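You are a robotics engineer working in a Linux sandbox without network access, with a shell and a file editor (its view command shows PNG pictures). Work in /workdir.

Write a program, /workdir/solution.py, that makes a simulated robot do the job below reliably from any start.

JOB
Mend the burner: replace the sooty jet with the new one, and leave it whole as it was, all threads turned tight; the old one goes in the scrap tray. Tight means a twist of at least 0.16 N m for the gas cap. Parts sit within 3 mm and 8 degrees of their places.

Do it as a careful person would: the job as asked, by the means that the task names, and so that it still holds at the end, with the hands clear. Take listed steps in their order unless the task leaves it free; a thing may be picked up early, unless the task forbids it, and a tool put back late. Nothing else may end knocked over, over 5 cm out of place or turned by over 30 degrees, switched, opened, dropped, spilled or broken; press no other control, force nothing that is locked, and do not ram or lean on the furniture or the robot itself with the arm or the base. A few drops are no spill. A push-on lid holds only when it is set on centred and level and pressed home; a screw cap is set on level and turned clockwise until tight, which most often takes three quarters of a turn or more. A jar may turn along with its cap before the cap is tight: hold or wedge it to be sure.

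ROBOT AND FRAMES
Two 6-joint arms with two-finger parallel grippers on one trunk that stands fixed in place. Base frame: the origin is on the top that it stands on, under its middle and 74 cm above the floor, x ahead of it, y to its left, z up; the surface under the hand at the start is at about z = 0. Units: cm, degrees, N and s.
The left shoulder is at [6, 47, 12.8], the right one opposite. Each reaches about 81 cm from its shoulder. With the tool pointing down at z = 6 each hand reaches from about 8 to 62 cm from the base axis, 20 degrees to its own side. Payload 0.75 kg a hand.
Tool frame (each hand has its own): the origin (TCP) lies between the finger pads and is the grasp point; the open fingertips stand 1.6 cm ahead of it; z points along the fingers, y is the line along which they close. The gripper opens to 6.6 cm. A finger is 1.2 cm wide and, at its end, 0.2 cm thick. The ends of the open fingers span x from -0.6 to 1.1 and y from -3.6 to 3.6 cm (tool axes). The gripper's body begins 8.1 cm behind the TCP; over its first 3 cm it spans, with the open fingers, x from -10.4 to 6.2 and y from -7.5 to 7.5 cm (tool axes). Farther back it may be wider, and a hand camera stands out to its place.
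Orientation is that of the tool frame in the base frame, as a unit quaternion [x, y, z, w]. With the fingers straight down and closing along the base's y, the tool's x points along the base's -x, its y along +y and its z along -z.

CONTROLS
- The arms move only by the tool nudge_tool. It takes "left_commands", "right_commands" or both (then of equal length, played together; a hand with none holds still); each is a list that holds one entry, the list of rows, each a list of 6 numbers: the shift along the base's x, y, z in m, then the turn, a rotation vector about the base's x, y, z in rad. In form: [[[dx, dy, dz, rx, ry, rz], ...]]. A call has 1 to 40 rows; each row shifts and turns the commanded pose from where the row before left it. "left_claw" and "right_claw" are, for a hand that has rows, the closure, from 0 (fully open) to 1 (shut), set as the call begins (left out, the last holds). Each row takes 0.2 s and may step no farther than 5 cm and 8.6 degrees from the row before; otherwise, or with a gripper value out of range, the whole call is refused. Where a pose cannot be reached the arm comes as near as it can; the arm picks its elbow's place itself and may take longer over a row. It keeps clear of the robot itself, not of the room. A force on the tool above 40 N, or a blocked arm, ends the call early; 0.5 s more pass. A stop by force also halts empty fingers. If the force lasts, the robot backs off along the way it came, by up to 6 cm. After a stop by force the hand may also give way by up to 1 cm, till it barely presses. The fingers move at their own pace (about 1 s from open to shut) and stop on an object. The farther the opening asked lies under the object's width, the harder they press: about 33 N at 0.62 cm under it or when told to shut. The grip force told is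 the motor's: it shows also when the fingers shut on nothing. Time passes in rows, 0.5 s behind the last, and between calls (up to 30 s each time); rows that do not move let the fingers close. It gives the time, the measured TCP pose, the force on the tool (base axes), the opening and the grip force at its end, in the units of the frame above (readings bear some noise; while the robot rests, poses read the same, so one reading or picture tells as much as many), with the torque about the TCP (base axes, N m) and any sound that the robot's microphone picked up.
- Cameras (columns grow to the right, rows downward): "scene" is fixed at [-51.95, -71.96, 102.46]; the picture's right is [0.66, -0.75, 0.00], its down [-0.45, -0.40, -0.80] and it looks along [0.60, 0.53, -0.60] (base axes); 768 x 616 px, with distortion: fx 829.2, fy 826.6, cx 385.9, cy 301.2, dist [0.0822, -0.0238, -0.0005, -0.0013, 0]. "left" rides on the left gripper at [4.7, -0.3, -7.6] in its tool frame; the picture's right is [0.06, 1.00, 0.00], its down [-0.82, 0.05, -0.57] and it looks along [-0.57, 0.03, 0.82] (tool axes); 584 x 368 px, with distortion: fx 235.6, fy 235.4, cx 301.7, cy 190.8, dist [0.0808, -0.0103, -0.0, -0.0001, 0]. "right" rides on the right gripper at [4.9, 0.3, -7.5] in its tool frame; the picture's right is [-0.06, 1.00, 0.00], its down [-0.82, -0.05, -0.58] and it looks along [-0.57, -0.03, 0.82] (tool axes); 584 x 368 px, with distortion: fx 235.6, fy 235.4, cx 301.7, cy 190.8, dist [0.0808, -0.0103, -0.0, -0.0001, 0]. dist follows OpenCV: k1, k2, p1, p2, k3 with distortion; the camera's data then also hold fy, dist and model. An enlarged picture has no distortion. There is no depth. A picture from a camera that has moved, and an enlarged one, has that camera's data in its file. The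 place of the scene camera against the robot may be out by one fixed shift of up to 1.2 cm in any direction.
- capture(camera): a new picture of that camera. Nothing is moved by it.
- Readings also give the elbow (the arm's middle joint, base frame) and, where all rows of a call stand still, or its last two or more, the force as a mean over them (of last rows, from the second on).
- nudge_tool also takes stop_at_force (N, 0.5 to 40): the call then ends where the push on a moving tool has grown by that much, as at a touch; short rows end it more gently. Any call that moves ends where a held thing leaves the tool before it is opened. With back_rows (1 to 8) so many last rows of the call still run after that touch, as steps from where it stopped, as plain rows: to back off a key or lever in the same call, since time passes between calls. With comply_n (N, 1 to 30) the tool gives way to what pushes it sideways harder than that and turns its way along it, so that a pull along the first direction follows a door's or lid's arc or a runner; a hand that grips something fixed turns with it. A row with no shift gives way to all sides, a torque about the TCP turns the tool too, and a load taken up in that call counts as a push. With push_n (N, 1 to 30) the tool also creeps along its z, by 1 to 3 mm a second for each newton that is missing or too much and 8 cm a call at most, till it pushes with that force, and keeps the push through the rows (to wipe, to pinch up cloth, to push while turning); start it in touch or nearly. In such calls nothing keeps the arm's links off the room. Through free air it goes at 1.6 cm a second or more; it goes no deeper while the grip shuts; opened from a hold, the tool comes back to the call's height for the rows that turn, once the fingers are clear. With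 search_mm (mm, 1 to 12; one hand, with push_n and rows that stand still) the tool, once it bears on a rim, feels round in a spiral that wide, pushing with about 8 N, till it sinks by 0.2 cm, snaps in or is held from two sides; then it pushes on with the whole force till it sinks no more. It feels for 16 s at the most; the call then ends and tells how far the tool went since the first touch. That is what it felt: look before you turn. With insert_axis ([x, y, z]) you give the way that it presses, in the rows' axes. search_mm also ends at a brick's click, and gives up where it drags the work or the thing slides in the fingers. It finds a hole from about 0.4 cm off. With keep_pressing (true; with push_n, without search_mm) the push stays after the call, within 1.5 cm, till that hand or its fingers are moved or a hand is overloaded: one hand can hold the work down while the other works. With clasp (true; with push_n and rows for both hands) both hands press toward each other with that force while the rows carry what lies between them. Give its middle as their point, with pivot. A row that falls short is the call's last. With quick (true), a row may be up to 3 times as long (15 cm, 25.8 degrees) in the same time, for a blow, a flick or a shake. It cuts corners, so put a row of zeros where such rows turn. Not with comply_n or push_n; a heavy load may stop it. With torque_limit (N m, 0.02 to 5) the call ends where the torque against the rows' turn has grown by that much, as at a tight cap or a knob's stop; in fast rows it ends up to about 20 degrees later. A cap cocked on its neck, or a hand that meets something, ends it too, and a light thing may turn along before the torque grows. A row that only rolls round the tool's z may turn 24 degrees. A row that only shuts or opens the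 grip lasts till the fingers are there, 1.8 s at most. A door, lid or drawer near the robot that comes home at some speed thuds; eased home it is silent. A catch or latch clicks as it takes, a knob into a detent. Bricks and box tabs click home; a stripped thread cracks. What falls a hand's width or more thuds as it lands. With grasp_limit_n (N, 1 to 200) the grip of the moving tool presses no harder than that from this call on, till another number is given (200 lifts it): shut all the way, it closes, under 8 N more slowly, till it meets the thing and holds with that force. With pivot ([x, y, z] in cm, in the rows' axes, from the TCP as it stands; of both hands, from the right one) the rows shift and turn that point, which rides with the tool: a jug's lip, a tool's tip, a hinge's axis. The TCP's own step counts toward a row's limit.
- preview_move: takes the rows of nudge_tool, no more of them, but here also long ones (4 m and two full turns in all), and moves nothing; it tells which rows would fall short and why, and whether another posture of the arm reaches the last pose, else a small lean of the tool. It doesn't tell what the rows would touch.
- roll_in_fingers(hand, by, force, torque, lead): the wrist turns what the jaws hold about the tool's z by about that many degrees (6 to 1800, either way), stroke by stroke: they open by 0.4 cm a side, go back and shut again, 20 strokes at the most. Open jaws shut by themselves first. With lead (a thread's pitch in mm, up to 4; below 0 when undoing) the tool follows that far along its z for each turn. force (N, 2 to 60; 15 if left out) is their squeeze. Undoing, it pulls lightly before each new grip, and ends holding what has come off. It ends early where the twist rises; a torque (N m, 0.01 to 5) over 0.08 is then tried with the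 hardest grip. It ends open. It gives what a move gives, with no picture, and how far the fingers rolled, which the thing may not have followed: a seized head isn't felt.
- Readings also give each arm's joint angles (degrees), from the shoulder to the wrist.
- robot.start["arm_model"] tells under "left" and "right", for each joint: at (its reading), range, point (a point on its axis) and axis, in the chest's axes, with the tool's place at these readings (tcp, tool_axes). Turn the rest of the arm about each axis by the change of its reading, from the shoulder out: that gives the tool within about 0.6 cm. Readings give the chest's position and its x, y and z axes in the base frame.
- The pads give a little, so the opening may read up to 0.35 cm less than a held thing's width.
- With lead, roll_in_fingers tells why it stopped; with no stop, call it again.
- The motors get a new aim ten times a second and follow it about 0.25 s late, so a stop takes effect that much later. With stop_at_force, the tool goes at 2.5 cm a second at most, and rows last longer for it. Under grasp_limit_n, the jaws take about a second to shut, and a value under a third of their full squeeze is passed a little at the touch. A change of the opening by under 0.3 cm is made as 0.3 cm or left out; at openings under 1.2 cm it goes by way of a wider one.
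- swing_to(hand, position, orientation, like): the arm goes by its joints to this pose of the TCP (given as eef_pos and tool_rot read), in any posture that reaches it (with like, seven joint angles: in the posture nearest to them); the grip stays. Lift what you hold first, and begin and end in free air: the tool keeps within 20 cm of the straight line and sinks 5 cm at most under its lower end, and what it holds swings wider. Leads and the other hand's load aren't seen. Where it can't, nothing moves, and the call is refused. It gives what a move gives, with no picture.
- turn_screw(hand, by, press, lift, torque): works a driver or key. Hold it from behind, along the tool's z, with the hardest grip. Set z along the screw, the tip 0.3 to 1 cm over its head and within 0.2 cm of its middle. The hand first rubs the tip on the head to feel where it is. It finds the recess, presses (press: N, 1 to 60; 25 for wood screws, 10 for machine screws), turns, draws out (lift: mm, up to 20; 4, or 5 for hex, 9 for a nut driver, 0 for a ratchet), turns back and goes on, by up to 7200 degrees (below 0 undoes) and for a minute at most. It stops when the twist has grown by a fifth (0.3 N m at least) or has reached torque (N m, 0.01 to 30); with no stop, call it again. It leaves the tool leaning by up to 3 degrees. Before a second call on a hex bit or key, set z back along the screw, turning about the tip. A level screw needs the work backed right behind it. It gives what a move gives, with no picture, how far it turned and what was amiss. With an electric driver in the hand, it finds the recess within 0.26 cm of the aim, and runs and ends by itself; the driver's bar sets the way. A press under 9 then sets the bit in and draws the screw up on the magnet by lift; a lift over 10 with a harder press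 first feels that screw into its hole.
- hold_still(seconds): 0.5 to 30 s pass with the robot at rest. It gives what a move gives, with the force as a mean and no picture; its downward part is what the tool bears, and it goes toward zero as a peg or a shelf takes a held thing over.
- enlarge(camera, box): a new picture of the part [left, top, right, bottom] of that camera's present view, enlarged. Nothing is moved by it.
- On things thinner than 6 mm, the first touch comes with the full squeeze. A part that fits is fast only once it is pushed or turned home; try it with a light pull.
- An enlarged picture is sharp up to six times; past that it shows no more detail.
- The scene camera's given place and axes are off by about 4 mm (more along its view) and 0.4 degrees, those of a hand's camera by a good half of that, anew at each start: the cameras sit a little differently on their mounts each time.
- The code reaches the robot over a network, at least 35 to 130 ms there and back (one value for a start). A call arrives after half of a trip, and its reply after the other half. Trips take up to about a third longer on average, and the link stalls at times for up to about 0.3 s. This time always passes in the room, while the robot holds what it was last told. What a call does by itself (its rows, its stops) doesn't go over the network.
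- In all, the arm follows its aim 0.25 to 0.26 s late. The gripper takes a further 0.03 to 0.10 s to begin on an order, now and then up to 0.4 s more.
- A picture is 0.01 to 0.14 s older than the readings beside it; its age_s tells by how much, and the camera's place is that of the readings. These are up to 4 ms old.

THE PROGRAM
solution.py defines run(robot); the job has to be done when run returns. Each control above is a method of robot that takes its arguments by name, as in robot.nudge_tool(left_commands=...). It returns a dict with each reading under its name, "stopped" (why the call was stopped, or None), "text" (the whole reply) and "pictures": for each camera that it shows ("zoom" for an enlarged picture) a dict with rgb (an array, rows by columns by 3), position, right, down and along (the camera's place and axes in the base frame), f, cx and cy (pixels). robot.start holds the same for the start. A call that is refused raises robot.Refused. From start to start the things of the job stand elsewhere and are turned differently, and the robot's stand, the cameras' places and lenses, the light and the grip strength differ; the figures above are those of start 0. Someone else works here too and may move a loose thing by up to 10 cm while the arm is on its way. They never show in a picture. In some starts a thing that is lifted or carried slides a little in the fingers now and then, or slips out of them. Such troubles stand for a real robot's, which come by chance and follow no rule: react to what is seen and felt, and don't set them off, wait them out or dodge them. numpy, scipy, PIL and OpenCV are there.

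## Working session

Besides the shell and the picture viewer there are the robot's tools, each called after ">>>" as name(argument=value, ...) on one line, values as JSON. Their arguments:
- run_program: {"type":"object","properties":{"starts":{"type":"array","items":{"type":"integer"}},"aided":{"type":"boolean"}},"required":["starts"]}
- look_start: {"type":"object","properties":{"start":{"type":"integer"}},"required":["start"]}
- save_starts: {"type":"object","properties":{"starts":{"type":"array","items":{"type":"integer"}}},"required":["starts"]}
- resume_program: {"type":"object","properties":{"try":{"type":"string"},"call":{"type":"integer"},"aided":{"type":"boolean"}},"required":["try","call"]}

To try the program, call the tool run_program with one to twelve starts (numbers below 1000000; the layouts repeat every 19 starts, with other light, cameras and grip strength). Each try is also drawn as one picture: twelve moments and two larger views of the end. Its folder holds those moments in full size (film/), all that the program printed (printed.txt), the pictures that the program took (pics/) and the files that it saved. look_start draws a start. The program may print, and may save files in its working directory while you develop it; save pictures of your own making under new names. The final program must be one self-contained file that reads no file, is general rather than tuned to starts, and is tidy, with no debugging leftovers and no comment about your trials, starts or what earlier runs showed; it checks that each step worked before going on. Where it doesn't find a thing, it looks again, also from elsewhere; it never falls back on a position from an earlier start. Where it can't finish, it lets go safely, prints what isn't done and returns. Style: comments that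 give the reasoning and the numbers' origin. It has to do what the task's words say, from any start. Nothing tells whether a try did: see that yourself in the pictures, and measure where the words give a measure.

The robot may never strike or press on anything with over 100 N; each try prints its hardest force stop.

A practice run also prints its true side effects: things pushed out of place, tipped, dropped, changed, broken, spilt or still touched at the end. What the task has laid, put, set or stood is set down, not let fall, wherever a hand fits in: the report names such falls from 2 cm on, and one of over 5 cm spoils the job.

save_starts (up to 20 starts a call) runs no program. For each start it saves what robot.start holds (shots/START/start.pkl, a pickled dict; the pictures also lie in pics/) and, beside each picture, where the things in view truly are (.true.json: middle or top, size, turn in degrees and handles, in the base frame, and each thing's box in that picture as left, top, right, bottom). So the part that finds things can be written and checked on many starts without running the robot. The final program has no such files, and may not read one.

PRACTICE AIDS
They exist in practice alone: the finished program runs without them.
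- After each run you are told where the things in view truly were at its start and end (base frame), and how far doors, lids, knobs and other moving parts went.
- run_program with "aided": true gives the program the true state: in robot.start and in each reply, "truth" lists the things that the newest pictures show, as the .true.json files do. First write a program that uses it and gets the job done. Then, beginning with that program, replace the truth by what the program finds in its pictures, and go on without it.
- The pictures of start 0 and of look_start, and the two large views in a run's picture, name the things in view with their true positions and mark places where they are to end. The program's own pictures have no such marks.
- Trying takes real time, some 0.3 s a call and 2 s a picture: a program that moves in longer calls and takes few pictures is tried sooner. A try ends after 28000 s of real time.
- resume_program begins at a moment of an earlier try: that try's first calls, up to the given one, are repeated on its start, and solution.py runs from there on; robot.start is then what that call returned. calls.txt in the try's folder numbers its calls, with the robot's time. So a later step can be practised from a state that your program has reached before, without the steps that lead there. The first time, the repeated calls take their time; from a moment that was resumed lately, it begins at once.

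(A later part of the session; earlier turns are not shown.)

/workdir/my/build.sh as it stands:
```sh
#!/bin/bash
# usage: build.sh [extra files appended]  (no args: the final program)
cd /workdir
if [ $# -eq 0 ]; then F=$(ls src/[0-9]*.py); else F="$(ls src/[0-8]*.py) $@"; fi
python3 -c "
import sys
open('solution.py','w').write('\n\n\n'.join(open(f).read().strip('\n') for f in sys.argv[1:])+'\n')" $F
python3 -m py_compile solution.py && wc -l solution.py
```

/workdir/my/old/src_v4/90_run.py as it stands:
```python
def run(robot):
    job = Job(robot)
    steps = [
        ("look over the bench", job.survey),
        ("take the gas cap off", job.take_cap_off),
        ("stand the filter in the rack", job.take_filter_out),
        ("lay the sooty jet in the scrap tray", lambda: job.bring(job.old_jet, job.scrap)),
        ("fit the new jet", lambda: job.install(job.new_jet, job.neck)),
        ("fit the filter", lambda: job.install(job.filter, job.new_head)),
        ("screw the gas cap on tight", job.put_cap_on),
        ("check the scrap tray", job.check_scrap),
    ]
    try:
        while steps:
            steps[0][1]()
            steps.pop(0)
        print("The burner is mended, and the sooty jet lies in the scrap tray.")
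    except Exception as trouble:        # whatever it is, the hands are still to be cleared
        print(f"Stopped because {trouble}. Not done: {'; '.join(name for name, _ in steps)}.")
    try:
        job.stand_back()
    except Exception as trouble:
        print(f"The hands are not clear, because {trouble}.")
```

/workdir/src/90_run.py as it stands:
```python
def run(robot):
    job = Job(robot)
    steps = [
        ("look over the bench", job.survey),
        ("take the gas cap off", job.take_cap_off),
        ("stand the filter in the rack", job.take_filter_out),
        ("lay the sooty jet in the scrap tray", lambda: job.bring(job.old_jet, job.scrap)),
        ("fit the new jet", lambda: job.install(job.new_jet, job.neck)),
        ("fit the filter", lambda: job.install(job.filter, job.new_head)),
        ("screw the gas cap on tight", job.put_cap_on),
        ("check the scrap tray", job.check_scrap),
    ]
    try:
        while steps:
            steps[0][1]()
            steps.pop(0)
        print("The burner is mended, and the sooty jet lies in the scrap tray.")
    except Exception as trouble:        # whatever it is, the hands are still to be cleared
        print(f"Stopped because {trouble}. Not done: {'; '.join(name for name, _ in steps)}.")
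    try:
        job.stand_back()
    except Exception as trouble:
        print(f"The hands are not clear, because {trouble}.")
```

View /workdir/my/m504.png

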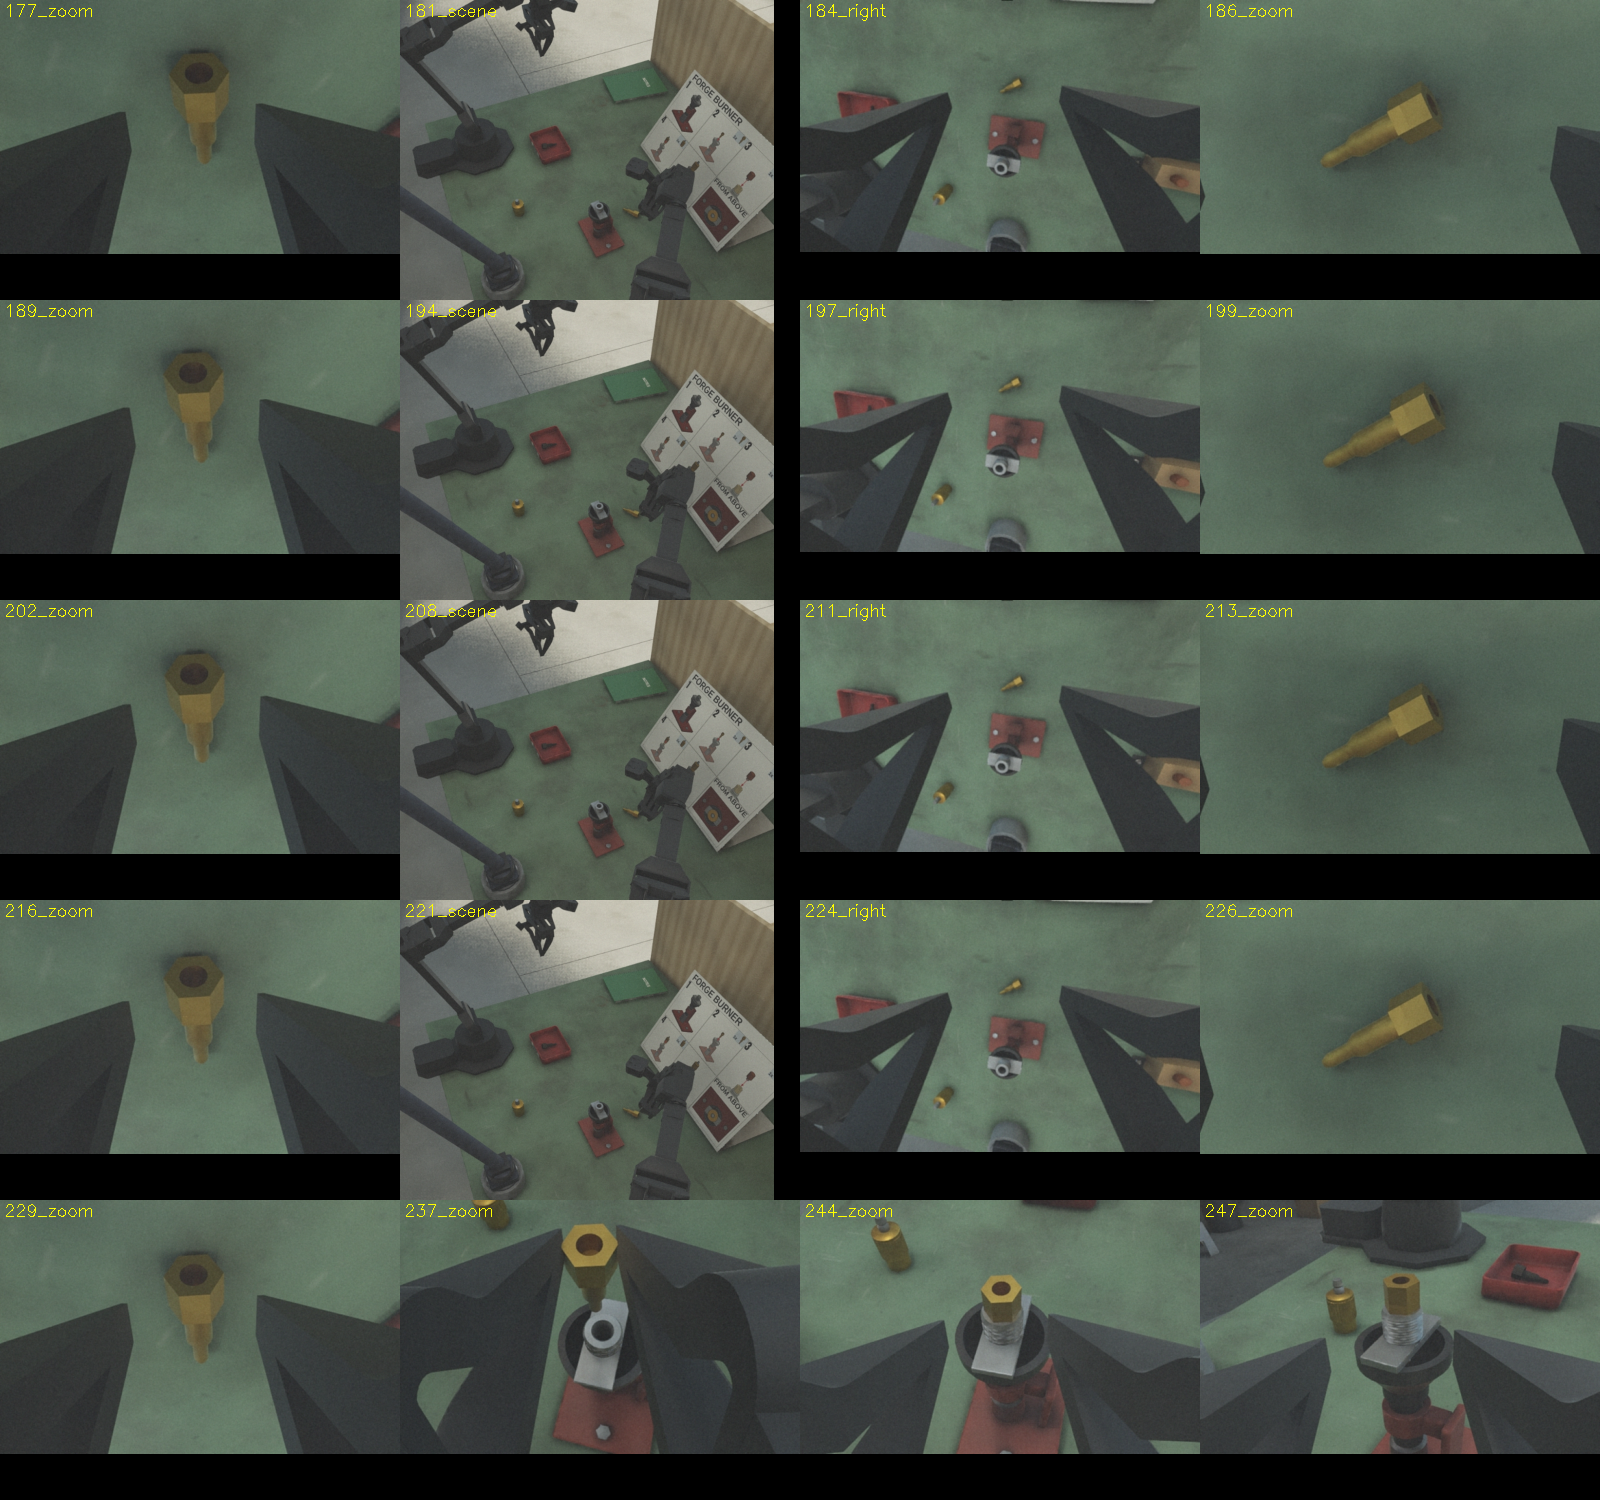

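```bash
cd /workdir; cat src/70_job.py; cat src/40_arm.py
```

```text
# ------------------------------------------------------------------------------------------------
# Handling the parts.
# ------------------------------------------------------------------------------------------------
def upright(host, height, depth, spots=((0, 0),)):
    """The place of a part that stands in or over a host, with its lower end at that height."""
    return Place(host, spun([pose((*spot, height)) for spot in spots], ALL_ROUND), depth)


def followed(T, before, after, part):
    """The tool's pose T, moved as a part's axis has moved; the part's spin is left out."""
    old, new = apply(before, part.grip * Z), apply(after, part.grip * Z)
    return shifted(turned(T, rotvec(swing(before[:3, 2], after[:3, 2])), old), new - old)


def alike(T, other, cm, degrees):
    d = difference(T, other)
    return np.linalg.norm(d[:3]) < cm and np.linalg.norm(d[3:]) < degrees


class Handler(Planner):
    """Takes parts and puts them down, checking each move by sight or by the fingers' opening."""

    def sight_host(self, arm, place, point):
        """Fits what holds a place, round a point of it. False if that had to be sought anew."""
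        host = place.host if place else None
        if host is self.tray:
            picture = arm.picture(host.middle, host.radius + 2)
            if not self.look(arm, picture, host, [(host.pose, (1, 1, 0.15), (0.3, 0.3, 8))], 2.0, True):
                self.seek(host)
                return False
        elif isinstance(host, Part):
            self.locate(arm, host, weight=PLAIN)        # if little of it shows, its known pose is the better one
        elif host:
            self.anchor(arm, arm.picture(point, 7.0), host)
        return True

    def locate(self, arm, part, **demands):
        """Fits a part close to where it should be, from where the arm is."""
        place, T = part.place, part.pose
        for fixed in (self.burner, self.rack):      # beside these, the room for the fingers has to be known well
            if not (place and place.depth) and fixed.pieces[0].gap(apply(inv(fixed.pose), part.middle)) < 2.5:
                self.anchor(arm, arm.picture(part.middle, 7.0), fixed)
        if place and place.depth:
            self.sight_host(arm, place, part.middle)
            guesses, reach = [(T, 0.15, (1, 1, 20)) for T in part.spins(T)], 0.7
        elif not lies(T):
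            guesses, reach = [(turned(T, over * T[:3, 0], part.middle), (1, 1, 0.15), (1, 1, 20))
                              for over in (0, np.pi)], 1.5
        else:
            guesses, reach = [(turned(respun(T, Z), np.radians(yaw) * Z, part.middle), (1, 0.2, 1), (4, 10, 10))
                              for yaw in (0, -15, 15, 180)], 1.5
        picture = arm.picture(part.middle, part.radius + reach)
        return self.look(arm, picture, part, guesses, reach, reach > 1, tries=4, **demands)

    def inspect(self, part):
        """Fits a part from the side, where it shows if it stands proud of its seat."""
        for elevations in ((20, 30), (40, 50), (60, 70)):
            arm = self.face(part.middle, 20, choices=[elevations])
            if arm and self.locate(arm, part):
                return True
        return False

    def sight_load(self, arm):
        """Fits the part in the fingers, where it may have slid or swung."""
        part = arm.load
        picture = arm.picture(part.middle, part.radius + 1.0)
        tool, spread = arm.tool, ((0.08, 0.08, 0.4), (2, 2, 20))
        same = [(T, *spread) for T in part.spins(part.pose)]
        moved = [(turned(backed(T, slid), np.radians(swung) * tool[:3, 1], apply(tool, Z)), 0.2, (5, 5, 20))
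                 for T, *_ in same for slid in (0, 0.5) for swung in (0, -12, 12, -25, 25)]
        for guesses, reach, support in ((same, 0.3, 0.85), (moved, 0.8, 0.8), (same, 0.3, SEEN)):
            if self.look(arm, picture, part, guesses, reach, tries=3, support=support):
                arm.hold = inv(tool) @ part.pose
                break

    def sits(self, part, place):
        """Whether a part, as last seen, is in a place: within the tray's walls, or within the task's
        3 mm of its seat and, to be safe, 6 of its 8 degrees."""
        if place.host is self.tray:
            return (np.abs(apply(inv(self.tray.pose), part.middle)) < (4.6, 6.1, 2.0)).all()
        if not place.depth:
            return True
        seat = place.nearest(part.pose[:3, 3])
        return np.linalg.norm(part.middle - apply(seat, part.pivot)) < 0.3 and angle(part.pose[:3, 2], seat[:3, 2]) < 6

    def find_again(self, part, *places):
        """Finds a part that is not where it was thought to be: in one of these places, or on the bench."""
        last = part.pose
        for place in places:
            if place and place.depth:
                part.place, part.pose = place, place.nearest(last[:3, 3])
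                if np.linalg.norm(part.pose[:2, 3] - last[:2, 3]) < 3 and self.inspect(part):
                    return
        part.place, part.pose = None, last
        self.seek(part)

    def pick(self, part, goal, misses):
        """Takes a part. Gives the arm that holds it and the place to put it, or None after a miss."""
        # A part that keeps being found at the same spot may show badly from here, so the demands ease.
        for allowed, support in ((0.3, SEEN), (0.5, SEEN), (0.8, 0.55), (1.2, 0.5)):
            arm, T, opening, place = self.choose_grasp(part, goal, misses)
            self.travel(arm, arm.chain.solve(backed(T, STAND_OFF)))
            arm.jaws(opening)
            before = part.pose
            if not self.locate(arm, part, support=support):
                self.find_again(part, part.place)
                continue
            planned, T = T, followed(T, before, part.pose, part)
            if alike(T, planned, allowed, 15 * allowed):
                break
        else:
            return None
        # At a lying part the fingertips may touch the floor; the limit lies above the joints' friction.
        arm.home_in(T, -4 * T[:3, 2], 0.12, tries=3, **({"stop_at_force": 22} if lies(part.pose) else {}))
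        gripped = alike(arm.tool, T, 0.7, 4) and arm.shut_on(part.span(inv(T) @ part.pose))
        # Fingertips that have got past the shoulder would take what the part stands in as well.
        if not gripped or difference(T, arm.tool)[:3] @ part.pose[:3, 2] > CLEAR - 0.05:
            arm.jaws(opening)
            arm.glide(backed(T, STAND_OFF))
            if not gripped:
                self.find_again(part, part.place)
            return None
        hold = inv(arm.tool) @ part.pose
        if not endwise(hold):       # the fingers have pushed the part's axis into their middle plane
            axes = swing(hold[:3, 2], hold[:3, 2] * (1, 0, 1)) @ hold[:3, :3]
            hold = pose(apply(hold, part.grip * Z) * (1, 0, 1) - part.grip * axes[:, 2], axes)
        arm.load, arm.hold = part, hold
        T, height = arm.chain.forward(arm.meant), arm.tool[2, 3]
        arm.glide(shifted(T, 0.9 * Z), cm=0.4)
        depth = part.place.depth if part.place else 0.0
        if part is self.cap and depth and arm.tool[2, 3] < height + 0.35:      # the soft arm has not followed
            arm.glide(T)
            self.let_go(arm)
            raise Stuck("the gas cap is still on its thread")
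        arm.glide(shifted(T, (depth + 3) * Z))
        return arm, place

    def let_go(self, arm):
        arm.jaws(arm.load.span(arm.hold) + GRIPS[0][2])
        arm.glide(backed(arm.chain.forward(arm.meant), STAND_OFF), cm=1.2)

    def insert(self, arm, T, depth):
        """Lowers the held part into or over its host till the tool is at T. False if it stays on the rim."""
        part, seat = arm.load, (T @ arm.hold)[2, 3]
        arm.home_in(shifted(T, (depth + 0.35) * Z), 1.5 * Z, 0.08, arm.hold[:3, 3])
        arm.glide(shifted(T, -0.05 * Z), cm=0.5)

        def short():
            """How far the part stays above its seat; it may only have slid down in the fingers."""
            if part.pose[2, 3] > seat + 0.25:
                self.sight_load(arm)
            return part.pose[2, 3] - seat

        # On its way down the cap may catch on the jet's head and then again on the neck.
        before, left = np.inf, short()
        while 0.25 < left < before - 0.3:
            arm.feel_in()
            before, left = left, short()
        return left <= 0.25

    def put(self, arm, goal):
        """Puts the held part in a place, or else lays it on the bench. True if it is then seen in the place."""
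        part = arm.load
        for attempt in range(8):        # the last two are for laying it down, to be taken with another grasp
            for place in (goal, self.lying_room(part), self.any_room(arm))[attempt > 5:]:
                T = self.choose_setting(arm, place)
                if T is not None:
                    break
            else:
                raise Failed(f"there is no room to put the {part.name} down")
            self.travel(arm, arm.chain.solve(shifted(T, (place.depth + 2.5) * Z)))
            if not self.sight_host(arm, place, (T @ arm.hold)[:3, 3] + place.depth * Z):
                continue
            self.sight_load(arm)
            planned, T = T, self.choose_setting(arm, place)
            if T is None or not alike(T, planned, 1.2, 10):
                continue
            if not place.depth:
                arm.home_in(shifted(T, 0.8 * Z), 1.5 * Z, 0.3)
                arm.glide(T, cm=0.5)
                break
            if self.insert(arm, T, place.depth):
                break
            arm.glide(shifted(T, (place.depth + 4) * Z))
            arm.correct_aim(0.7)
        else:
            raise Failed(f"the {part.name} could not be put down")
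        self.let_go(arm)
        part.place = place
        if place.depth:
            part.pose = respun(place.nearest(part.pose[:3, 3]), part.pose[:3, 1])
        elif lies(part.pose):
            part.pose = shifted(part.pose, -0.3 * Z)
        if not self.locate(arm, part):
            self.find_again(part, place)
        return place is goal and self.sits(part, goal)

    def bring(self, part, goal):
        """Brings a part to a place, whatever slips or is moved on the way."""
        misses = 0
        for _ in range(8):
            try:
                held = self.pick(part, goal, misses)
                misses = 0 if held else misses + 1
                if held and self.put(*held) and held[1] is goal:
                    return
            except Lost:
                self.find_again(part, part.place, goal)
                if (goal.depth or goal.host is self.tray) and self.sits(part, goal):
                    return
        raise Failed(f"the {part.name} could not be brought to its place")


FULL_GRIP = 200     # as a limit of the grip's force, this lifts the limit


class Failed(Exception):
    """A step of the job could not be done."""


class Lost(Failed):
    """The part in the hand has slipped out."""


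class Stuck(Failed):
    """A part does not follow a light pull."""


class Arm:
    """An arm with its hand and camera. Tool poses are true ones, as far as its errors are learned."""
    OPEN = 6.6
    # A joint rests short of its command: by YIELD degrees for each cm of the weight's lever, and by
    # its friction whichever way it ran last, which at the shoulder grows with the lever. These are the
    # mean and half the difference of a joint's miss when a posture is reached from the two sides.
    YIELD = np.array([0, 0.026, 0.012, 0.045, 0.015, 0])
    FRICTION, LOADED_FRICTION = np.array([0.14, 0.25, 0.39, 0.17, 0.23, 0.17]), np.array([0, 0.017, 0, 0, 0, 0])
    # After running this many degrees one way a joint is surely past its sticking.
    RUN_UP = np.array([0.7, 1.0, 1.0, 1.0, 1.0, 1.0])

    def __init__(self, robot, side):
        self.robot, self.side = robot, side
        model, chest = robot.start["arm_model"][side], np.array(robot.start["chest position"])
        self.told, self.chain = Chain(model, chest), Chain(model, chest)
        self.load = self.hold = None        # the part in the fingers, and its pose in the tool's frame
        self.sightings = []                 # postures, each with the burner's pose in the tool's frame
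        self.errors = np.zeros(18)          # as learned from these
        self.note(robot.start)
        self.forget_aim()
        self.lens = Picture(robot.start["pictures"][side])
        self.mount = self.told_mount = inv(self.told.forward(self.q)) @ self.lens.camera

    @property
    def tool(self):
        return self.chain.forward(self.q)

    def note(self, reply):
        axes = Rotation.from_quat(reply[f"{self.side}_tool_rot"]).as_matrix()
        self.opening = reply[f"{self.side}_opening"]
        self.twist = axes[:, 2] @ reply[f"{self.side}_ft_torque"]
        self.note_pose(pose(reply[f"{self.side}_eef_pos"], axes))

    def note_pose(self, reading):
        self.q = self.told.solve(reading)
        if self.load:
            self.load.pose = self.tool @ self.hold

    def forget_aim(self):
        """The robot doesn't tell its command (aim), so that is kept track of. A stop sets it to what
        holds the arm where it is. meant is the posture that it should lead to, way how each joint ran last."""
        self.aim = self.q + 0.85 * self.YIELD * self.told.levers(self.q)
        self.meant, self.way, self.doubt = self.q, np.zeros(6), np.ones(6)

    def correct_aim(self, gain):
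        """Puts a share of the last miss, in free air, down to the aim not being where it was thought.
        A joint that has hardly run may only be sticking."""
        miss = self.q - self.meant
        telling = (np.abs(self.way) > 0.4) | (np.abs(miss) > self.RUN_UP)
        self.aim = self.aim + np.maximum(gain, self.doubt) * miss * telling
        self.doubt[telling] /= 2

    def send(self, steps, **options):
        """Plays steps (cm and degrees); False if the arm was stopped."""
        rows = [np.r_[step[:3] / 100, np.radians(step[3:])].tolist() for step in steps]
        for first in range(0, len(rows), 40):
            reply = self.robot.nudge_tool(**{f"{self.side}_commands": [rows[first:first + 40]]}, **options)
            self.note(reply)
            if reply["stopped"]:
                self.forget_aim()
                if self.load:       # the stop may have been a slip: let the fingers show it
                    self.note(self.robot.hold_still(seconds=0.8))
            if self.load and self.opening < self.load.width / 2:
                self.load = None
                raise Lost("a part has slipped out of the fingers")
            if reply["stopped"]:
                return False
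        return True

    def play(self, *legs, cm=3.5, degrees=7.5, **options):
        """Runs along each leg, a list of postures, with a short halt after it. The rows' steps keep
        within the 5 cm and 8.6 degrees allowed."""
        steps = []
        for leg in legs:
            aims = [self.aim]
            for q, lever in zip(leg, self.told.levers(leg)):
                self.way, self.meant = np.clip(self.way + (q - self.meant) / 0.15, -1, 1), q
                aims.append(q + self.YIELD * lever + self.way * (self.FRICTION + self.LOADED_FRICTION * np.abs(lever)))
            poses = self.told.forward(np.array(aims))
            poses = [poses[0]] + paced(poses, cm, degrees)
            steps += [difference(b, a) for a, b in zip(poses, poses[1:])] + [np.zeros(6)]
            self.aim = aims[-1]
        return self.send(steps, **options)

    def balls(self):
        hand = hand_balls(self.opening)
        if not self.load:
            return hand
        axis = np.linspace(0.6, self.load.length - 0.6, 4)[:, None] * Z
        return np.vstack([hand, np.c_[apply(self.hold, axis), np.full(4, self.load.width / 2 + 0.2)]])

    def travel(self, q, scene):
        """Goes to a posture round whatever is in the way."""
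        hand = self.balls()
        for margin in (3, 1.5, 0.7, 0.7):
            way = route(self.chain, self.meant, q, lambda p: gaps(*self.chain.balls(p, hand), scene).min(-1), margin)
            if way is not None and self.play(way):
                return self.correct_aim(0.3)
        raise Failed(f"the {self.side} arm finds no free way")

    def glide(self, T, cm=0.8, **options):
        """Takes the tool to T in a straight line."""
        start = self.chain.forward(self.meant)
        line = np.array([between(start, T, share) for share in np.linspace(0, 1, 13)[1:]])
        return self.play(self.chain.solve(line), cm=cm, degrees=3, **options)

    def home_in(self, T, back, tolerance, point=np.zeros(3), tries=5, **options):
        """Brings a point of the tool to where T puts it, coming from the shift back. The joints
        stick and then jump, so small corrections don't work; but the same run-up ends at about the
        same place, so it is repeated with the mean miss made up for."""
        line = self.chain.solve(np.array([shifted(T, share * back) for share in (1, 0.6, 0.45, 0.3, 0.15, 0)]))
        away = line[0] - line[-1]
        line[0] += np.where(away < -0.1 * self.RUN_UP, -1, 1) * np.maximum(self.RUN_UP - np.abs(away), 0)
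        retreat = np.linspace(self.meant, line[0], 6)
        for gain in (0.7, 0.5, 0.4, 0.3, 0.3)[:tries]:
            if not self.play(retreat, line, cm=1.0, degrees=3, **options):
                return False
            self.correct_aim(gain)
            retreat = line[::-1]
            miss = apply(self.tool, point) - apply(T, point)
            along = miss @ unit(back)
            if (np.linalg.norm(miss - along * unit(back)) < tolerance and abs(along) < 0.05 + tolerance
                    and np.linalg.norm(difference(self.tool, T)[3:]) < 1.2):
                break
        return True

    def feel_in(self):
        """Feels for the hole under the held part, and pushes the part down into it. The parts slide in
        freely, so a light push will do."""
        if self.send([np.zeros(6)] * 2, push_n=6, search_mm=3, insert_axis=[0, 0, -1]):
            # A search that finds nothing leaves the aim astray; a stop at a touch brings it back.
            self.send([np.r_[-0.3 * Z, 0, 0, 0]] * 4, stop_at_force=1)
        self.forget_aim()

    def roll(self, degrees, advance=0.0, step=22, **options):
        """Turns the last joint alone, while the tool advances (cm) along its z. A row that only rolls
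        may step 24 degrees."""
        n = int(np.ceil(abs(degrees) / step))
        T = self.told.forward(self.aim)
        before, self.aim = self.aim, self.told.solve(shifted(T, advance * T[:3, 2])) + degrees * np.eye(6)[5]
        self.meant = self.meant + self.aim - before
        return self.send([np.r_[advance * T[:3, 2], degrees * T[:3, 2]] / n] * n + [np.zeros(6)], **options)

    def jaws(self, opening, force=FULL_GRIP):
        self.load = None
        closure = float(np.clip(1 - opening / self.OPEN, 0, 1))
        self.send([np.zeros(6)] * 2, **{f"{self.side}_claw": closure}, grasp_limit_n=force)

    def shut_on(self, width, force=FULL_GRIP):
        """True if the fingers stop at that width; the pads give, and a hexagon is wider by 15 %
        across its corners."""
        self.jaws(0, force)
        return width - 0.4 < self.opening < width + 0.3

    def picture(self, point=None, radius=0.0):
        """A picture of the hand's camera: the whole view, or enlarged to a radius (cm) round a point."""
        if point is None:
            picture = Picture(self.robot.capture(camera=self.side)["pictures"][self.side])
        else:
            lens = self.lens
            lens.camera = self.tool @ self.mount
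            share = np.clip(2 * radius * lens.f[0] / max(lens.depth(point), 1) / lens.size[1], 1 / 6, 1)
            size = (share * lens.size).astype(int)
            corner = np.clip(lens.project(point) - size / 2, 0, lens.size - size).astype(int)
            reply = self.robot.enlarge(camera=self.side, box=np.r_[corner, corner + size].tolist())
            picture = Picture(reply["pictures"]["zoom"])
        # A picture gives the hand's pose with more digits than the readings do.
        self.note_pose(picture.camera @ inv(self.told_mount))
        picture.camera = self.tool @ self.mount
        return picture

    def find_fingers(self, scene):
        """Learns from the open fingertips how the camera truly sits on its mount, to about 0.2 mm."""
        tips, T = 1.6 * Z, self.tool
        picture = self.picture(apply(T, tips), 3.2)
        T = self.tool
        view = unit(apply(T, tips) - picture.eye)       # the camera's place is least sure along its view
        guesses = [(shifted(T, cm * view), 0.25, 0.25) for cm in np.linspace(-1.2, 1.2, 9)]
        found = best_fit(picture, fingers(self.opening), tips, guesses, scene, 0.9, tries=5)
        if found.support > 0.8:
            self.mount = inv(found.pose) @ picture.camera
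        return found.support > 0.8


def calibrate(arms, burner):
    """Sets the arms' errors, and the place of the upright burner, so that all sightings agree."""
    # What is known of the errors (see Chain.set_errors) beforehand. Most of the degrees that the task
    # tells of lie in the three wrist joints; the foot sits about 3 mm lower, and the hand is as much
    # shorter, than the robot's model has them. A sighting is good to 0.5 mm and 0.15 degrees.
    mean = np.r_[np.zeros(6), 0, 0, -0.33, np.zeros(3), 0, 0, -0.28, np.zeros(3)]
    spread = np.r_[0.5, 0.4, 0.4, 2.5, 2.5, 2.5, 0.55, 0.3, 0.2, 0.3, 0.3, 0.01, 0.06, 0.06, 0.12, 0.25, 0.25, 0.1]
    arms = [arm for arm in arms if arm.sightings]
    first, yaw = burner.pose[:2, 3].copy(), heading(burner.pose[:, 0])

    def misfit(x):
        burner.pose = pose((*(first + 5 * x[:2]), 0), turn(Z, yaw + 10 * x[2]))
        misses = []
        for arm, errors in zip(arms, x[3:].reshape(-1, 18)):
            arm.errors = mean + spread * errors
            arm.chain.set_errors(arm.errors)
            for q, seen in arm.sightings:
                D = inv(burner.pose) @ arm.chain.forward(q) @ seen
                misses += [(apply(D, burner.pivot) - burner.pivot) / 0.05, np.degrees(rotvec(D)) / 0.15]
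        # The inverse hyperbolic sine tames a bad sighting.
        return np.r_[2 * np.arcsinh(np.ravel(misses) / 2), x]

    misfit(least_squares(misfit, np.zeros(3 + 18 * len(arms)), max_nfev=15).x)
```

```bash
cd /workdir; cat src/60_plan.py; cat src/80_cap.py; cat my/dbg.py; cat my/e7.py
```

```text
# ------------------------------------------------------------------------------------------------
# Choosing grasps. A hold is a part's pose in the tool's frame. The fingers close across the part,
# whose lower end then slants from the tool's z towards its x by some angle. Only a part that lies
# too close to something for that is taken by its two ends.
# ------------------------------------------------------------------------------------------------
SLANTS = (0, -15, 15, -30, 30, -45, 45, -60, 60, -70, -80, 80, -90, -105, 105, -120, 120, -135, 135)
ATTITUDES = [turn(Y, slant + 180) for slant in SLANTS] + [np.c_[sign * Z, X, sign * Y] for sign in (1, -1)]
ALL_ROUND = range(0, 360, 15)
# How far the fingertips reach past the grasp point, how far that is moved along the part, how much
# wider than the part they open, and the cost. The later ones are for a part that lies against something.
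GRIPS = ((0.7, 0, 1.8, 0), (0.5, 0, 1.4, 0.7), (0.45, 0, 0.8, 2), (0.25, 0, 0.65, 4),
         (0.35, -0.6, 0.7, 7), (0.35, 0.5, 0.7, 7))
STAND_OFF = 4.5     # from this far back the hand has its last look at a part
CLEAR = 0.35        # the hand may miss by 1.5 mm, and creep on by 2 mm as the fingers shut


class Place:
    """Where a part may be put: a table of poses (a row for each spot, a column for each spin) in
    the frame of a host thing or of the bench. depth is how far the part is then in or over its host."""

    def __init__(self, host, table, depth=0.0, costs=0.0):
        self.host, self.table, self.depth = host, table, depth
        self.costs = np.zeros(len(table)) + costs

    @property
    def poses(self):
        return self.host.pose @ self.table if self.host else self.table

    def nearest(self, point):
        poses = self.poses[:, 0]
        return poses[np.argmin(np.linalg.norm(poses[:, :3, 3] - point, axis=1))]


def hold_for(part, axes, bite, along):
    """The hold in which a part has these axes. The fingertips' corners stay clear of its shoulder,
    or of its top end if they point that way: it may stand on its head."""
    pad = np.array([0.15, 0, 1.6 - bite])
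    corners = (np.array([(-0.6, 0, 1.6), (1.0, 0, 1.6)]) - pad) @ axes[:, 2]
    if endwise(axes):
        height = part.length / 2
    elif axes[2, 2] > 0.1:
        height = min(part.grip, part.length - CLEAR - corners.max())
    else:
        height = max(part.grip, part.shoulder + CLEAR - corners.min())
    return pose(pad - (height + along * (not endwise(axes))) * axes[:, 2], axes)


def squared(hold):
    """A hold without the spin that the part happens to have in it."""
    return respun(hold, X if endwise(hold) else Y)


class Planner(Bench):
    """Rates grasps and places by cost: 1 is a small drawback, and 10 is borne only in need."""

    def rate(self, arm, part, poses, hold, spread, depth):
        """The cost of taking or leaving a part at each of some poses with a hold, with the fingers
        opening by spread; inf where it can't be done."""
        tools = poses @ inv(hold)
        lean = np.degrees(np.arccos(np.clip(-tools[..., 2, 2], -1, 1)))
        lying = lies(poses)
        # A standing part is best seen, with its hole, when the camera is on the hand's upper side.
        cost = np.where(lying, (lean / 25) ** 2, (lean / 70) ** 2 + (2 * np.minimum(tools[..., 2, 0], 0)) ** 2)
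        ok = lean < np.where(lying, 60, 100)
        if ok.any():
            T = tools[ok]
            q = arm.chain.solve(np.stack([T, backed(T, 2), backed(T, STAND_OFF), shifted(T, (depth + 3) * Z)], 1))
            slack = arm.chain.slack(q).min(1)
            cost[ok] += np.maximum(25 - slack, 0) / 10 + np.abs(q[:, 0, 3:]) @ (0.004, 0.002, 0.003)
            reached = (slack > 6) & (np.ptp(q, axis=1).max(1) < 45)
            ok[ok], q = reached, q[reached]
        if ok.any():
            shut = hand_balls(part.span(hold))
            hand = np.vstack([hand_balls(part.span(hold) + spread), shut[shut[:, 2] > 0]])
            centres, radii = arm.chain.balls(q, hand)
            gap = gaps(centres, radii, self.obstacles(part)).min(1)
            cost[ok] += 4 * np.maximum(1 - gap / np.minimum(0.2 + 0.6 * radii, 2), 0).max(1) ** 2
            cost[ok] += 10 * (gap.min(1) < -0.12)       # only in need is the balls' margin used up
            ok[ok] = (gap + 0.2 * radii).min(1) > -0.1
        return np.where(ok, cost + 6 * endwise(hold), np.inf)

    def rate_place(self, part, place):
        """The least costs of a place by arm, attitude and spot."""
        bite, along, spread, _ = GRIPS[0]
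        return place.costs + np.array([[
            self.rate(arm, part, place.poses, hold_for(part, axes, bite, along), spread, place.depth).min(1)
            for axes in ATTITUDES] for arm in self.arms])

    def free_spots(self, part):
        """Spots of the bare bench, and their costs: the more room and the less way, the better."""
        grid = np.array([(x, y, 3.0) for x in range(10, 47, 6) for y in range(-42, 43, 6)])
        room = np.min([piece.gap(apply(inv(T), grid)) for pieces, T in self.obstacles(part) for piece in pieces], 0)
        costs = (np.maximum(14 - room, 0) / 4) ** 2 + np.linalg.norm(grid - part.middle, axis=1) / 30
        return grid[room > 6] * (1, 1, 0), costs[room > 6]

    def standing_room(self, part):
        spots, costs = self.free_spots(part)
        return Place(None, spun([pose(spot) for spot in spots], range(0, 360, 60)), costs=costs)

    def lying_room(self, part, spots=None, host=None):
        """A part is laid down 3 mm above its rest, which keeps the fingertips off the floor."""
        spots, costs = self.free_spots(part) if spots is None else (spots, np.zeros(len(spots)))
        towards = range(0, 360, 45)
        poses = [part.lying(spot + 0.3 * Z, degrees) for spot in spots for degrees in towards]
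        return Place(host, spun(poses, (90, -90)), costs=np.repeat(costs, len(towards)))

    def any_room(self, arm):
        """Where a part that is badly held can be let go: just over the bench, from a hand that points down."""
        rims = np.vstack([piece.edges(100 * X, 0.3)[0] for piece in arm.load.pieces])
        height = max(1.6, *apply(arm.hold, rims)[:, 2]) + 0.2
        spots, costs = self.free_spots(arm.load)
        tools = spun([pose(spot + height * Z, DOWN) for spot in spots], range(0, 360, 60))
        return Place(None, tools @ squared(arm.hold), costs=costs)

    def choose_grasp(self, part, place, misses):
        """The arm, its tool's pose and its opening for taking a part, and where to put the part: in
        the place if one grasp serves for both, else at a spot from which a second grasp does. After
        misses the costs are stirred, so that another grasp gets its turn."""
        depth = part.place.depth if part.place else 0.0
        standing = not lies(part.pose)
        poses = spun([part.pose if standing else respun(part.pose, Z)], ALL_ROUND)[0]
        # A hexagon is best taken by its flats; a lying one turns to them by itself.
        on_corners = np.sin(np.radians(3 * np.array(ALL_ROUND))) ** 2 * (part.hexagonal and standing)
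        takes = np.array([[[
            self.rate(arm, part, poses, hold_for(part, axes, bite, along), spread, depth) + cost + on_corners
            for bite, along, spread, cost in GRIPS] for axes in ATTITUDES] for arm in self.arms])
        takes += 0.3 * np.array([arm is not self.active for arm in self.arms])[:, None, None, None]
        takes += 3 * misses * np.random.default_rng(misses).random(takes.shape[:2] + (1, 1))
        take, leave = takes.min((2, 3)), self.rate_place(part, place).min(2)
        total = take + leave
        if total.min() > 16:        # both ends are awkward: laying it down on the way may be better
            room = self.lying_room(part)
            between_them = self.rate_place(part, room)
            detour = take[..., None] + between_them + (between_them + leave[..., None]).min((0, 1))
            if detour.min() + 2 < total.min():
                best = np.unravel_index(np.argmin(detour), detour.shape)[2]
                total, place = detour[..., best], Place(None, room.table[[best]])
        if np.isinf(total.min()):
            raise Failed(f"no grasp takes the {part.name} from where it is to where it should go")
        a, s = np.unravel_index(np.argmin(total), total.shape)
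        g, k = np.unravel_index(np.argmin(takes[a, s]), takes.shape[2:])
        bite, along, spread, _ = GRIPS[g]
        hold = hold_for(part, ATTITUDES[s], bite, along)
        return self.arms[a], poses[k] @ inv(hold), part.span(hold) + spread, place

    def choose_setting(self, arm, place):
        """The tool's pose that puts the held part in a place, near the present one; None if none does.
        If the part sits too high in the fingers for that, it is left to sink the last millimetres."""
        hold = squared(arm.hold)
        for above in (0, 0.15, 0.3):
            poses = shifted(place.poses, above * Z)
            cost = self.rate(arm, arm.load, poses, hold, 1.2, place.depth) + place.costs[:, None]
            tools = poses @ inv(hold)
            cost += np.minimum(np.linalg.norm(arm.chain.solve(tools) - arm.q, axis=-1) / 20, 1)
            if np.isfinite(cost.min()):
                return tools[np.unravel_index(np.argmin(cost), cost.shape)]
        return None


# ------------------------------------------------------------------------------------------------
# The job. As the leaflet shows, the jet hangs loose in the burner's neck, the filter stands on its
# spigot in the jet's head, and the cap is screwed over both: the cap's is the only thread.
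# ------------------------------------------------------------------------------------------------
class Job(Handler):
    """The steps of the job."""
    STROKE = 160        # the last joint turns this far to either side; its stops are at 175
    # Twists (N m) as read at the wrist. TIGHT is the 0.16 asked, plus 0.06 for the joint's friction
    # and 0.03 for noise. AMPLY_TIGHT is aimed for; a weak grip slips a little short of it.
    TIGHT, AMPLY_TIGHT = 0.25, 0.42

    def __init__(self, robot):
        super().__init__(robot)
        self.neck = upright(self.burner, NECK_TOP - JET_HEAD, JET_HEAD)
        filter_top = NECK_TOP - JET_HEAD + JET_LENGTH - SPIGOT + FILTER_LENGTH
        self.thread = upright(self.burner, CAP_LOOSE, filter_top - CAP_LOOSE)
        self.old_head = upright(self.old_jet, JET_LENGTH - SPIGOT, SPIGOT)
        self.new_head = upright(self.new_jet, JET_LENGTH - SPIGOT, SPIGOT)
        self.shelf = upright(self.rack, RACK_TOP - SPIGOT, SPIGOT, ((0, 5.02), (0, -5.02)))
        self.scrap = self.lying_room(self.old_jet, [TRAY_FLOOR * Z], self.tray)

    def over_cap(self, roll):
        """Sets an open hand round the cap's knurl, upright and centred, so that its last joint alone turns it."""
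        cap = self.cap
        arm = min(self.arms, key=lambda arm: np.linalg.norm(arm.chain.shoulder - cap.middle))

        def grasp():
            q = arm.chain.solve(pose((*self.burner.pose[:2, 3], cap.pose[2, 3] + cap.grip + 0.9), DOWN))
            return arm.chain.forward(np.r_[q[:5], roll])

        self.travel(arm, arm.chain.solve(backed(grasp(), STAND_OFF)))
        arm.jaws(arm.OPEN)
        self.sight_host(arm, self.thread, cap.middle)
        arm.home_in(grasp(), 3 * Z, 0.08)
        return arm

    def leave_cap(self, arm):
        arm.jaws(self.cap.width + 2)
        arm.glide(backed(arm.chain.forward(arm.meant), STAND_OFF), cm=1.2)

    def turn_cap(self, height, force=FULL_GRIP, **options):
        """Turns the cap, stroke by stroke, till its rim should be at a height. False if that ends early."""
        cap = self.cap
        sense = np.sign(cap.pose[2, 3] - height)        # clockwise is positive
        sink = sense * PITCH * self.STROKE / 180
        arm = self.over_cap(-sense * self.STROKE)
        free = False
        for stroke in range(int(np.ceil((cap.pose[2, 3] - height) / sink))):
            if stroke:
                arm.jaws(cap.width + 2)
                arm.roll(-2 * sense * self.STROKE)
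            # A stop comes half a second late, so the cap meets its seat slowly.
            start, step = arm.q[5], 6 if cap.pose[2, 3] - sink < CAP_SEATED + 0.08 else 22
            free = arm.shut_on(cap.width, force) and arm.roll(2 * sense * self.STROKE, sink, step, **options)
            cap.pose[2, 3] = np.clip(cap.pose[2, 3] - PITCH * (arm.q[5] - start) / 360, CAP_SEATED, CAP_LOOSE)
            if not free:
                break
        self.leave_cap(arm)
        return free

    def tighten(self):
        """Turns the seated cap on in steps so small that the soft wrist adds 0.16 N m at most with
        each. True if it has borne the twist asked, as the mean of three readings."""
        arm = self.over_cap(0)
        twists, borne = [0.0, 0.0], 0.0
        if arm.shut_on(self.cap.width):
            for _ in range(45):
                arm.roll(0.8)
                twists.append(-arm.twist)
                borne = max(borne, np.mean(twists[-3:]))
                if borne > self.TIGHT and twists[-1] > self.AMPLY_TIGHT:
                    break
        self.leave_cap(arm)
        return borne > self.TIGHT

    def take_cap_off(self):
        """Unscrews the cap and stands it on the bench. If it still holds, its height tells how far to go on."""
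        self.cap.place = self.thread
        for _ in range(6):
            if self.turn_cap(CAP_LOOSE + 0.05):
                try:
                    return self.bring(self.cap, self.standing_room(self.cap))
                except Stuck:
                    pass
            self.inspect(self.cap)
            self.cap.pose[2, 3] = min(self.cap.pose[2, 3], CAP_LOOSE)
        raise Failed("the gas cap does not come off")

    def take_filter_out(self):
        """With the cap off, the filter should show on the jet; it is sighted there before it is taken."""
        for part, place in ((self.old_jet, self.neck), (self.filter, self.old_head)):
            part.place, part.pose = place, place.poses[0, 0]
        self.bring(self.filter, self.shelf)

    def install(self, part, place):
        """Brings a part to its seat, till a look from the side shows it there."""
        for _ in range(3):
            self.bring(part, place)
            if self.inspect(part) and self.sits(part, place):
                return
        raise Failed(f"the {part.name} does not sit right")

    def put_cap_on(self):
        """The cap is run down with half the grip, which slips at the seat, and is tightened only once
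        it is seen to be down. One that binds on the way is taken off and set on anew."""
        for attempt in range(3):
            if attempt:
                self.take_cap_off()
            self.install(self.cap, self.thread)
            for _ in range(4):
                self.turn_cap(CAP_SEATED - 0.25, force=16, torque_limit=0.1)
                if self.inspect(self.cap) and self.cap.pose[2, 3] < CAP_SEATED + 0.15 and self.tighten():
                    return
        raise Failed("the gas cap does not screw home")

    def check_scrap(self):
        """Someone may have moved the sooty jet since, or the tray with the jet in it."""
        jet = self.old_jet
        inside = inv(self.tray.pose) @ jet.pose
        self.seek(self.tray)
        jet.pose = self.tray.pose @ inside
        if not self.locate(self.active, jet):
            self.find_again(jet)
        if not self.sits(jet, self.scrap):
            self.bring(jet, self.scrap)

    def stand_back(self):
        """Sets down or lets go of what the working hand may still hold, and takes it clear."""
        arm = self.active
        if arm and arm.load:
            self.put(arm, self.any_room(arm))
        elif arm and self.cap.pose is not None and np.linalg.norm(arm.tool[:3, 3] - self.cap.middle) < 3:
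            self.leave_cap(arm)
        if self.active:
            self.park(self.active)




# ---- development only ----
import pickle, time, traceback, os
np.set_printoptions(precision=2,suppress=True,linewidth=200)
LOG=open('log.txt','w'); NOW=[0.]; NFIT=[0]; NCALL=[0]; BENCH=[None]
def say(*a):
    print(f'{NOW[0]:6.1f} #{NCALL[0]}',*a,file=LOG,flush=True)
def overlay(p,scene,text=''):
    im=(255*(p.rgb[:,:,::-1]/255.)**.75).astype(np.uint8).copy()
    pieces,T=scene[0]; o=Outline(p,pieces,T,scene[1:])
    if len(o.points):
        px,n=o.place(T); m,_,w=o.match(T,3)
        for a,b,c in zip(px,m,w):
            ok=c>.3 and np.linalg.norm(a-b)<1.5
            cv2.circle(im,tuple((a*16).astype(int)),14,(0,255,255) if ok else (255,0,255),-1,cv2.LINE_AA,4)
    cv2.putText(im,text,(5,16),0,.55,(255,255,255),1)
    return im
def nameof(q): return next((n for n in ('BURNER','CAP','FILTER','OLD_JET','NEW_JET','RACK','TRAY','LEAFLET') if len(globals()[n])==len(q) and all(a.middle is b.middle for a,b in zip(q,globals()[n]))),None)
_best_fit=best_fit
def best_fit(picture,pieces,pivot,guesses,others,reach,*a,**k):
    pictures=[picture]; t=time.process_time(); f=_best_fit(picture,pieces,pivot,guesses,others,reach,*a,**k); NFIT[0]+=1
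    name=nameof(pieces) or ('fingers' if len(pieces)==4 else 'whole')
    G=guesses[0][0]; d=apply(f.pose,pivot)-apply(G,pivot)
    say(f'  fit{NFIT[0]} {name} sup {f.support:.2f} at',apply(f.pose,pivot),'moved',d,'rot',np.degrees(rotvec(f.pose@inv(G))).round(1),'z',f.pose[:3,2],f'{time.process_time()-t:.1f}s')
    for i,p in enumerate(pictures): cv2.imwrite(f'fit{NFIT[0]:03d}{"abc"[i]}_{name}.jpg',overlay(p,[(pieces,f.pose)]+list(others),f'{NFIT[0]} {name} {f.support:.2f}'),[1,88])
    pickle.dump(dict(pics=[{k:v for k,v in p.__dict__.items() if k not in('smooth','tint','rgb')}|dict(jpg=cv2.imencode('.png',p.rgb)[1]) for p in pictures],name=name,pivot=pivot,guesses=guesses,others=[(nameof(q) or float(q[0].corners[0,1]*2+.02),T) for q,T in others],held=bool(BENCH[0] and any(a.load and nameof(a.load.pieces)==name for a in BENCH[0].arms)),reach=reach,a=a,k=k,pose=f.pose,support=f.support),open(f'fit{NFIT[0]:03d}.pkl','wb')) if KEEP else None
    return f
KEEP=True
class Spy:
    def __init__(s,robot): s._r=robot; s.start=robot.start; s.Refused=robot.Refused; s.truth={}
    def __getattr__(s,n):
        f=getattr(s._r,n)
        def g(**k):
            r=f(**k); NOW[0]=r.get('time_s',NOW[0]); NCALL[0]+=1; s.last=r
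            for t in r.get('truth',[]) or []:
                if 'centre' in t:
                    o=s.truth.get(t['name']); s.truth[t['name']]=t
                    if not o or any(o.get(k)!=t.get(k) for k in('centre','yaw','tilt')): say('    truth',t['name'],t['centre'],t.get('yaw'),t.get('tilt'))
            if n not in('capture','enlarge'):
                h='left' if 'left_commands' in k else 'right' if 'right_commands' in k else (BENCH[0].active.side if BENCH[0] and BENCH[0].active else 'right')
                o={a:round(b,2) if isinstance(b,float) else b for a,b in k.items() if 'commands' not in a and b!=200}; snd=[l for l in r['text'].split('\n') if 'sound' in l or 'heard' in l or 'felt' in l]; snd+=[l for l in r['text'].split('\n') if 'first touch' in l]
                say('   ',n[:5],h[0],len(k.get(h+'_commands',[[]])[0]),o or '','F',np.array(r[h+'_contact_force']).round(0),'Tz',round(-Rotation.from_quat(r[h+'_tool_rot']).as_matrix()[:,2]@r[h+'_ft_torque'],2),'op',r[h+'_opening'],'STOP '+r['stopped'] if r['stopped'] else '',*snd)
            return r
        return g
def trace(cls,*names):
    for n in names:
        def w(f,n):
            def g(self,*a,**k):
                say('>',n,*[getattr(x,'name',None) or getattr(x,'side','') for x in a if hasattr(x,'name') or hasattr(x,'side')])
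                if isinstance(self,Bench): BENCH[0]=self
                return f(self,*a,**k)
            return g
        setattr(cls,n,w(getattr(cls,n),n))
_home=Arm.home_in
def home_in(self,T,back,tol,point=np.zeros(3),tries=5,**o):
    play=self.play; out=[]
    def p(*a,**k):
        r=play(*a,**k); out.append(apply(self.tool,point)-apply(T,point)); return r
    self.play=p
    try: return _home(self,T,back,tol,point,tries,**o)
    finally: del self.play; say('  home_in',tol,*out,'rot',difference(self.tool,T)[3:].round(1))
Arm.home_in=home_in
trace(Bench,'seek','learn','park'); trace(Handler,'pick','put','insert','find_again'); trace(Job,'turn_cap','over_cap')
_glide=Arm.glide
def glide(self,T,*a,**k):
    r=_glide(self,T,*a,**k); say('  glide miss',difference(self.tool,T)); return r
Arm.glide=glide
_travel=Arm.travel
def travel(self,q,scene):
    _travel(self,q,scene); say('  travel miss',difference(self.tool,self.chain.forward(q)))
Arm.travel=travel
_cg=Planner.choose_grasp
def cg(self,part,place,*a):
    arm,T,op,to=r=_cg(self,part,place,*a); h=inv(T)@part.pose
    say(f'  grasp {arm.side} slant {999 if endwise(h) else np.degrees(np.arctan2(-h[0,2],-h[2,2])):.0f} spread {op-part.span(h):.2f} lean {angle(T[:3,2],-Z):.0f} side {np.degrees(np.arcsin(T[2,1])):.0f}',arm.chain.solve(T).round(),'' if to is place else 'STAGE'); return r
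Planner.choose_grasp=cg
def snap(job,tag):
    L=lambda a:None if a is None else np.asarray(a).tolist()
    pl={id(v):k for k,v in job.__dict__.items() if isinstance(v,Place)}
    st=dict(call=NCALL[0],active=job.active and job.active.side,things={t.name:(L(t.pose),pl.get(id(getattr(t,'place',None)))) for t in job.things},
      arms=[{k:L(getattr(a,k)) for k in('errors','mount','told_mount','q','aim','meant','doubt','way','hold','opening')}|dict(load=a.load and a.load.name) for a in job.arms])
    open(f'snap_{tag}.txt','w').write(repr(st)); say('SNAP',tag)
def restore(robot,st,start):
    keep=robot.start; robot.start=start; job=Job(robot); job.sure=.15; BENCH[0]=job; NCALL[0]=st['call']
    for t in job.things:
        T,p=st['things'][t.name]; t.pose=None if T is None else np.array(T); t.place=p and getattr(job,p)
    for a,d in zip(job.arms,st['arms']):
        for k,v in d.items(): setattr(a,k,np.array(v) if isinstance(v,list) else v)
        a.load=next((t for t in job.things if t.name==d['load']),None); a.chain.set_errors(a.errors)
        if a.side==st['active']: job.active=a
    return job



def _snapper(n):
    f=getattr(Job,n)
    def g(self,*a,**k):
        tag=n+''.join('_'+x.name.replace(' ','') for x in a if hasattr(x,'name'))
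        BENCH[0]=self; say('>>',tag)
        try: r=f(self,*a,**k)
        except Failed as e: say('FAILED',tag,repr(e)); raise
        snap(self,tag); return r
    setattr(Job,n,g)
for _n in ('survey','take_cap_off','take_filter_out','install','put_cap_on','check_scrap','bring'): _snapper(_n)
trace(Job,'inspect','tighten','stand_back')
_run=run
def run(robot):
    L=lambda v:{k:L(x) for k,x in v.items() if k not in('rgb','truth','text')} if isinstance(v,dict) else np.asarray(v).tolist()
    open('snap_start.txt','w').write(repr(L(robot.start)))
    try: _run(Spy(robot))
    except Exception: print(traceback.format_exc()[-500:]); say(traceback.format_exc())
```

```bash
cd /workdir; my/build.sh my/dbg.py src/90_run.py my/e7.py; cat my/sum.py
```

```text
1878 solution.py
import sys,re
for run in sys.argv[1:]:
    print('=====',run); L=open(run+'/log.txt').read().split('\n'); after=False; tight=False; tw=[]; caps=[]
    for l in L:
        m=re.search(r'fit\d+ (\w+) sup ([\d.]+)',l); show=False
        if 'SNAP survey' in l: after=True; print(l)
        if m and float(m[2])<.78 and (after or m[1] in('whole','fingers')): show=True; l=l[:l.find(' rot ')]
        if re.search(r'STOP|DROP|FAILED|find_again|STAGE|sound|heard|Trace|Error|hold_',l): show=True; l=re.sub(r'stopped in row|; the commanded pose is now the measured one|\(\w+ hand\)|\'insert_axis.*?\]','',l)
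        if after and '> seek' in l: show=True
        if '  grasp ' in l and (float(re.search(r'spread ([\d.]+)',l)[1])<1.7): show=True
        if '> tighten' in l: tight=True; tw=[]
        if tight and re.search(r'nudge . 2  F',l): tw.append(re.search(r'Tz (\S+)',l)[1])
        if tight and 'glide miss' in l: tight=False; print('   tighten Tz',*tw)
        if 'truth gas cap' in l: caps.append(l.split(']')[1].split()[0]+'@'+l.split(']')[0].split()[-1])
        if 'SNAP install_gascap' in l: caps[:]=caps[-1:]
        if 'SNAP put_cap_on' in l: print('   cap yaw',*caps)
        if show: print(l[:190])
```

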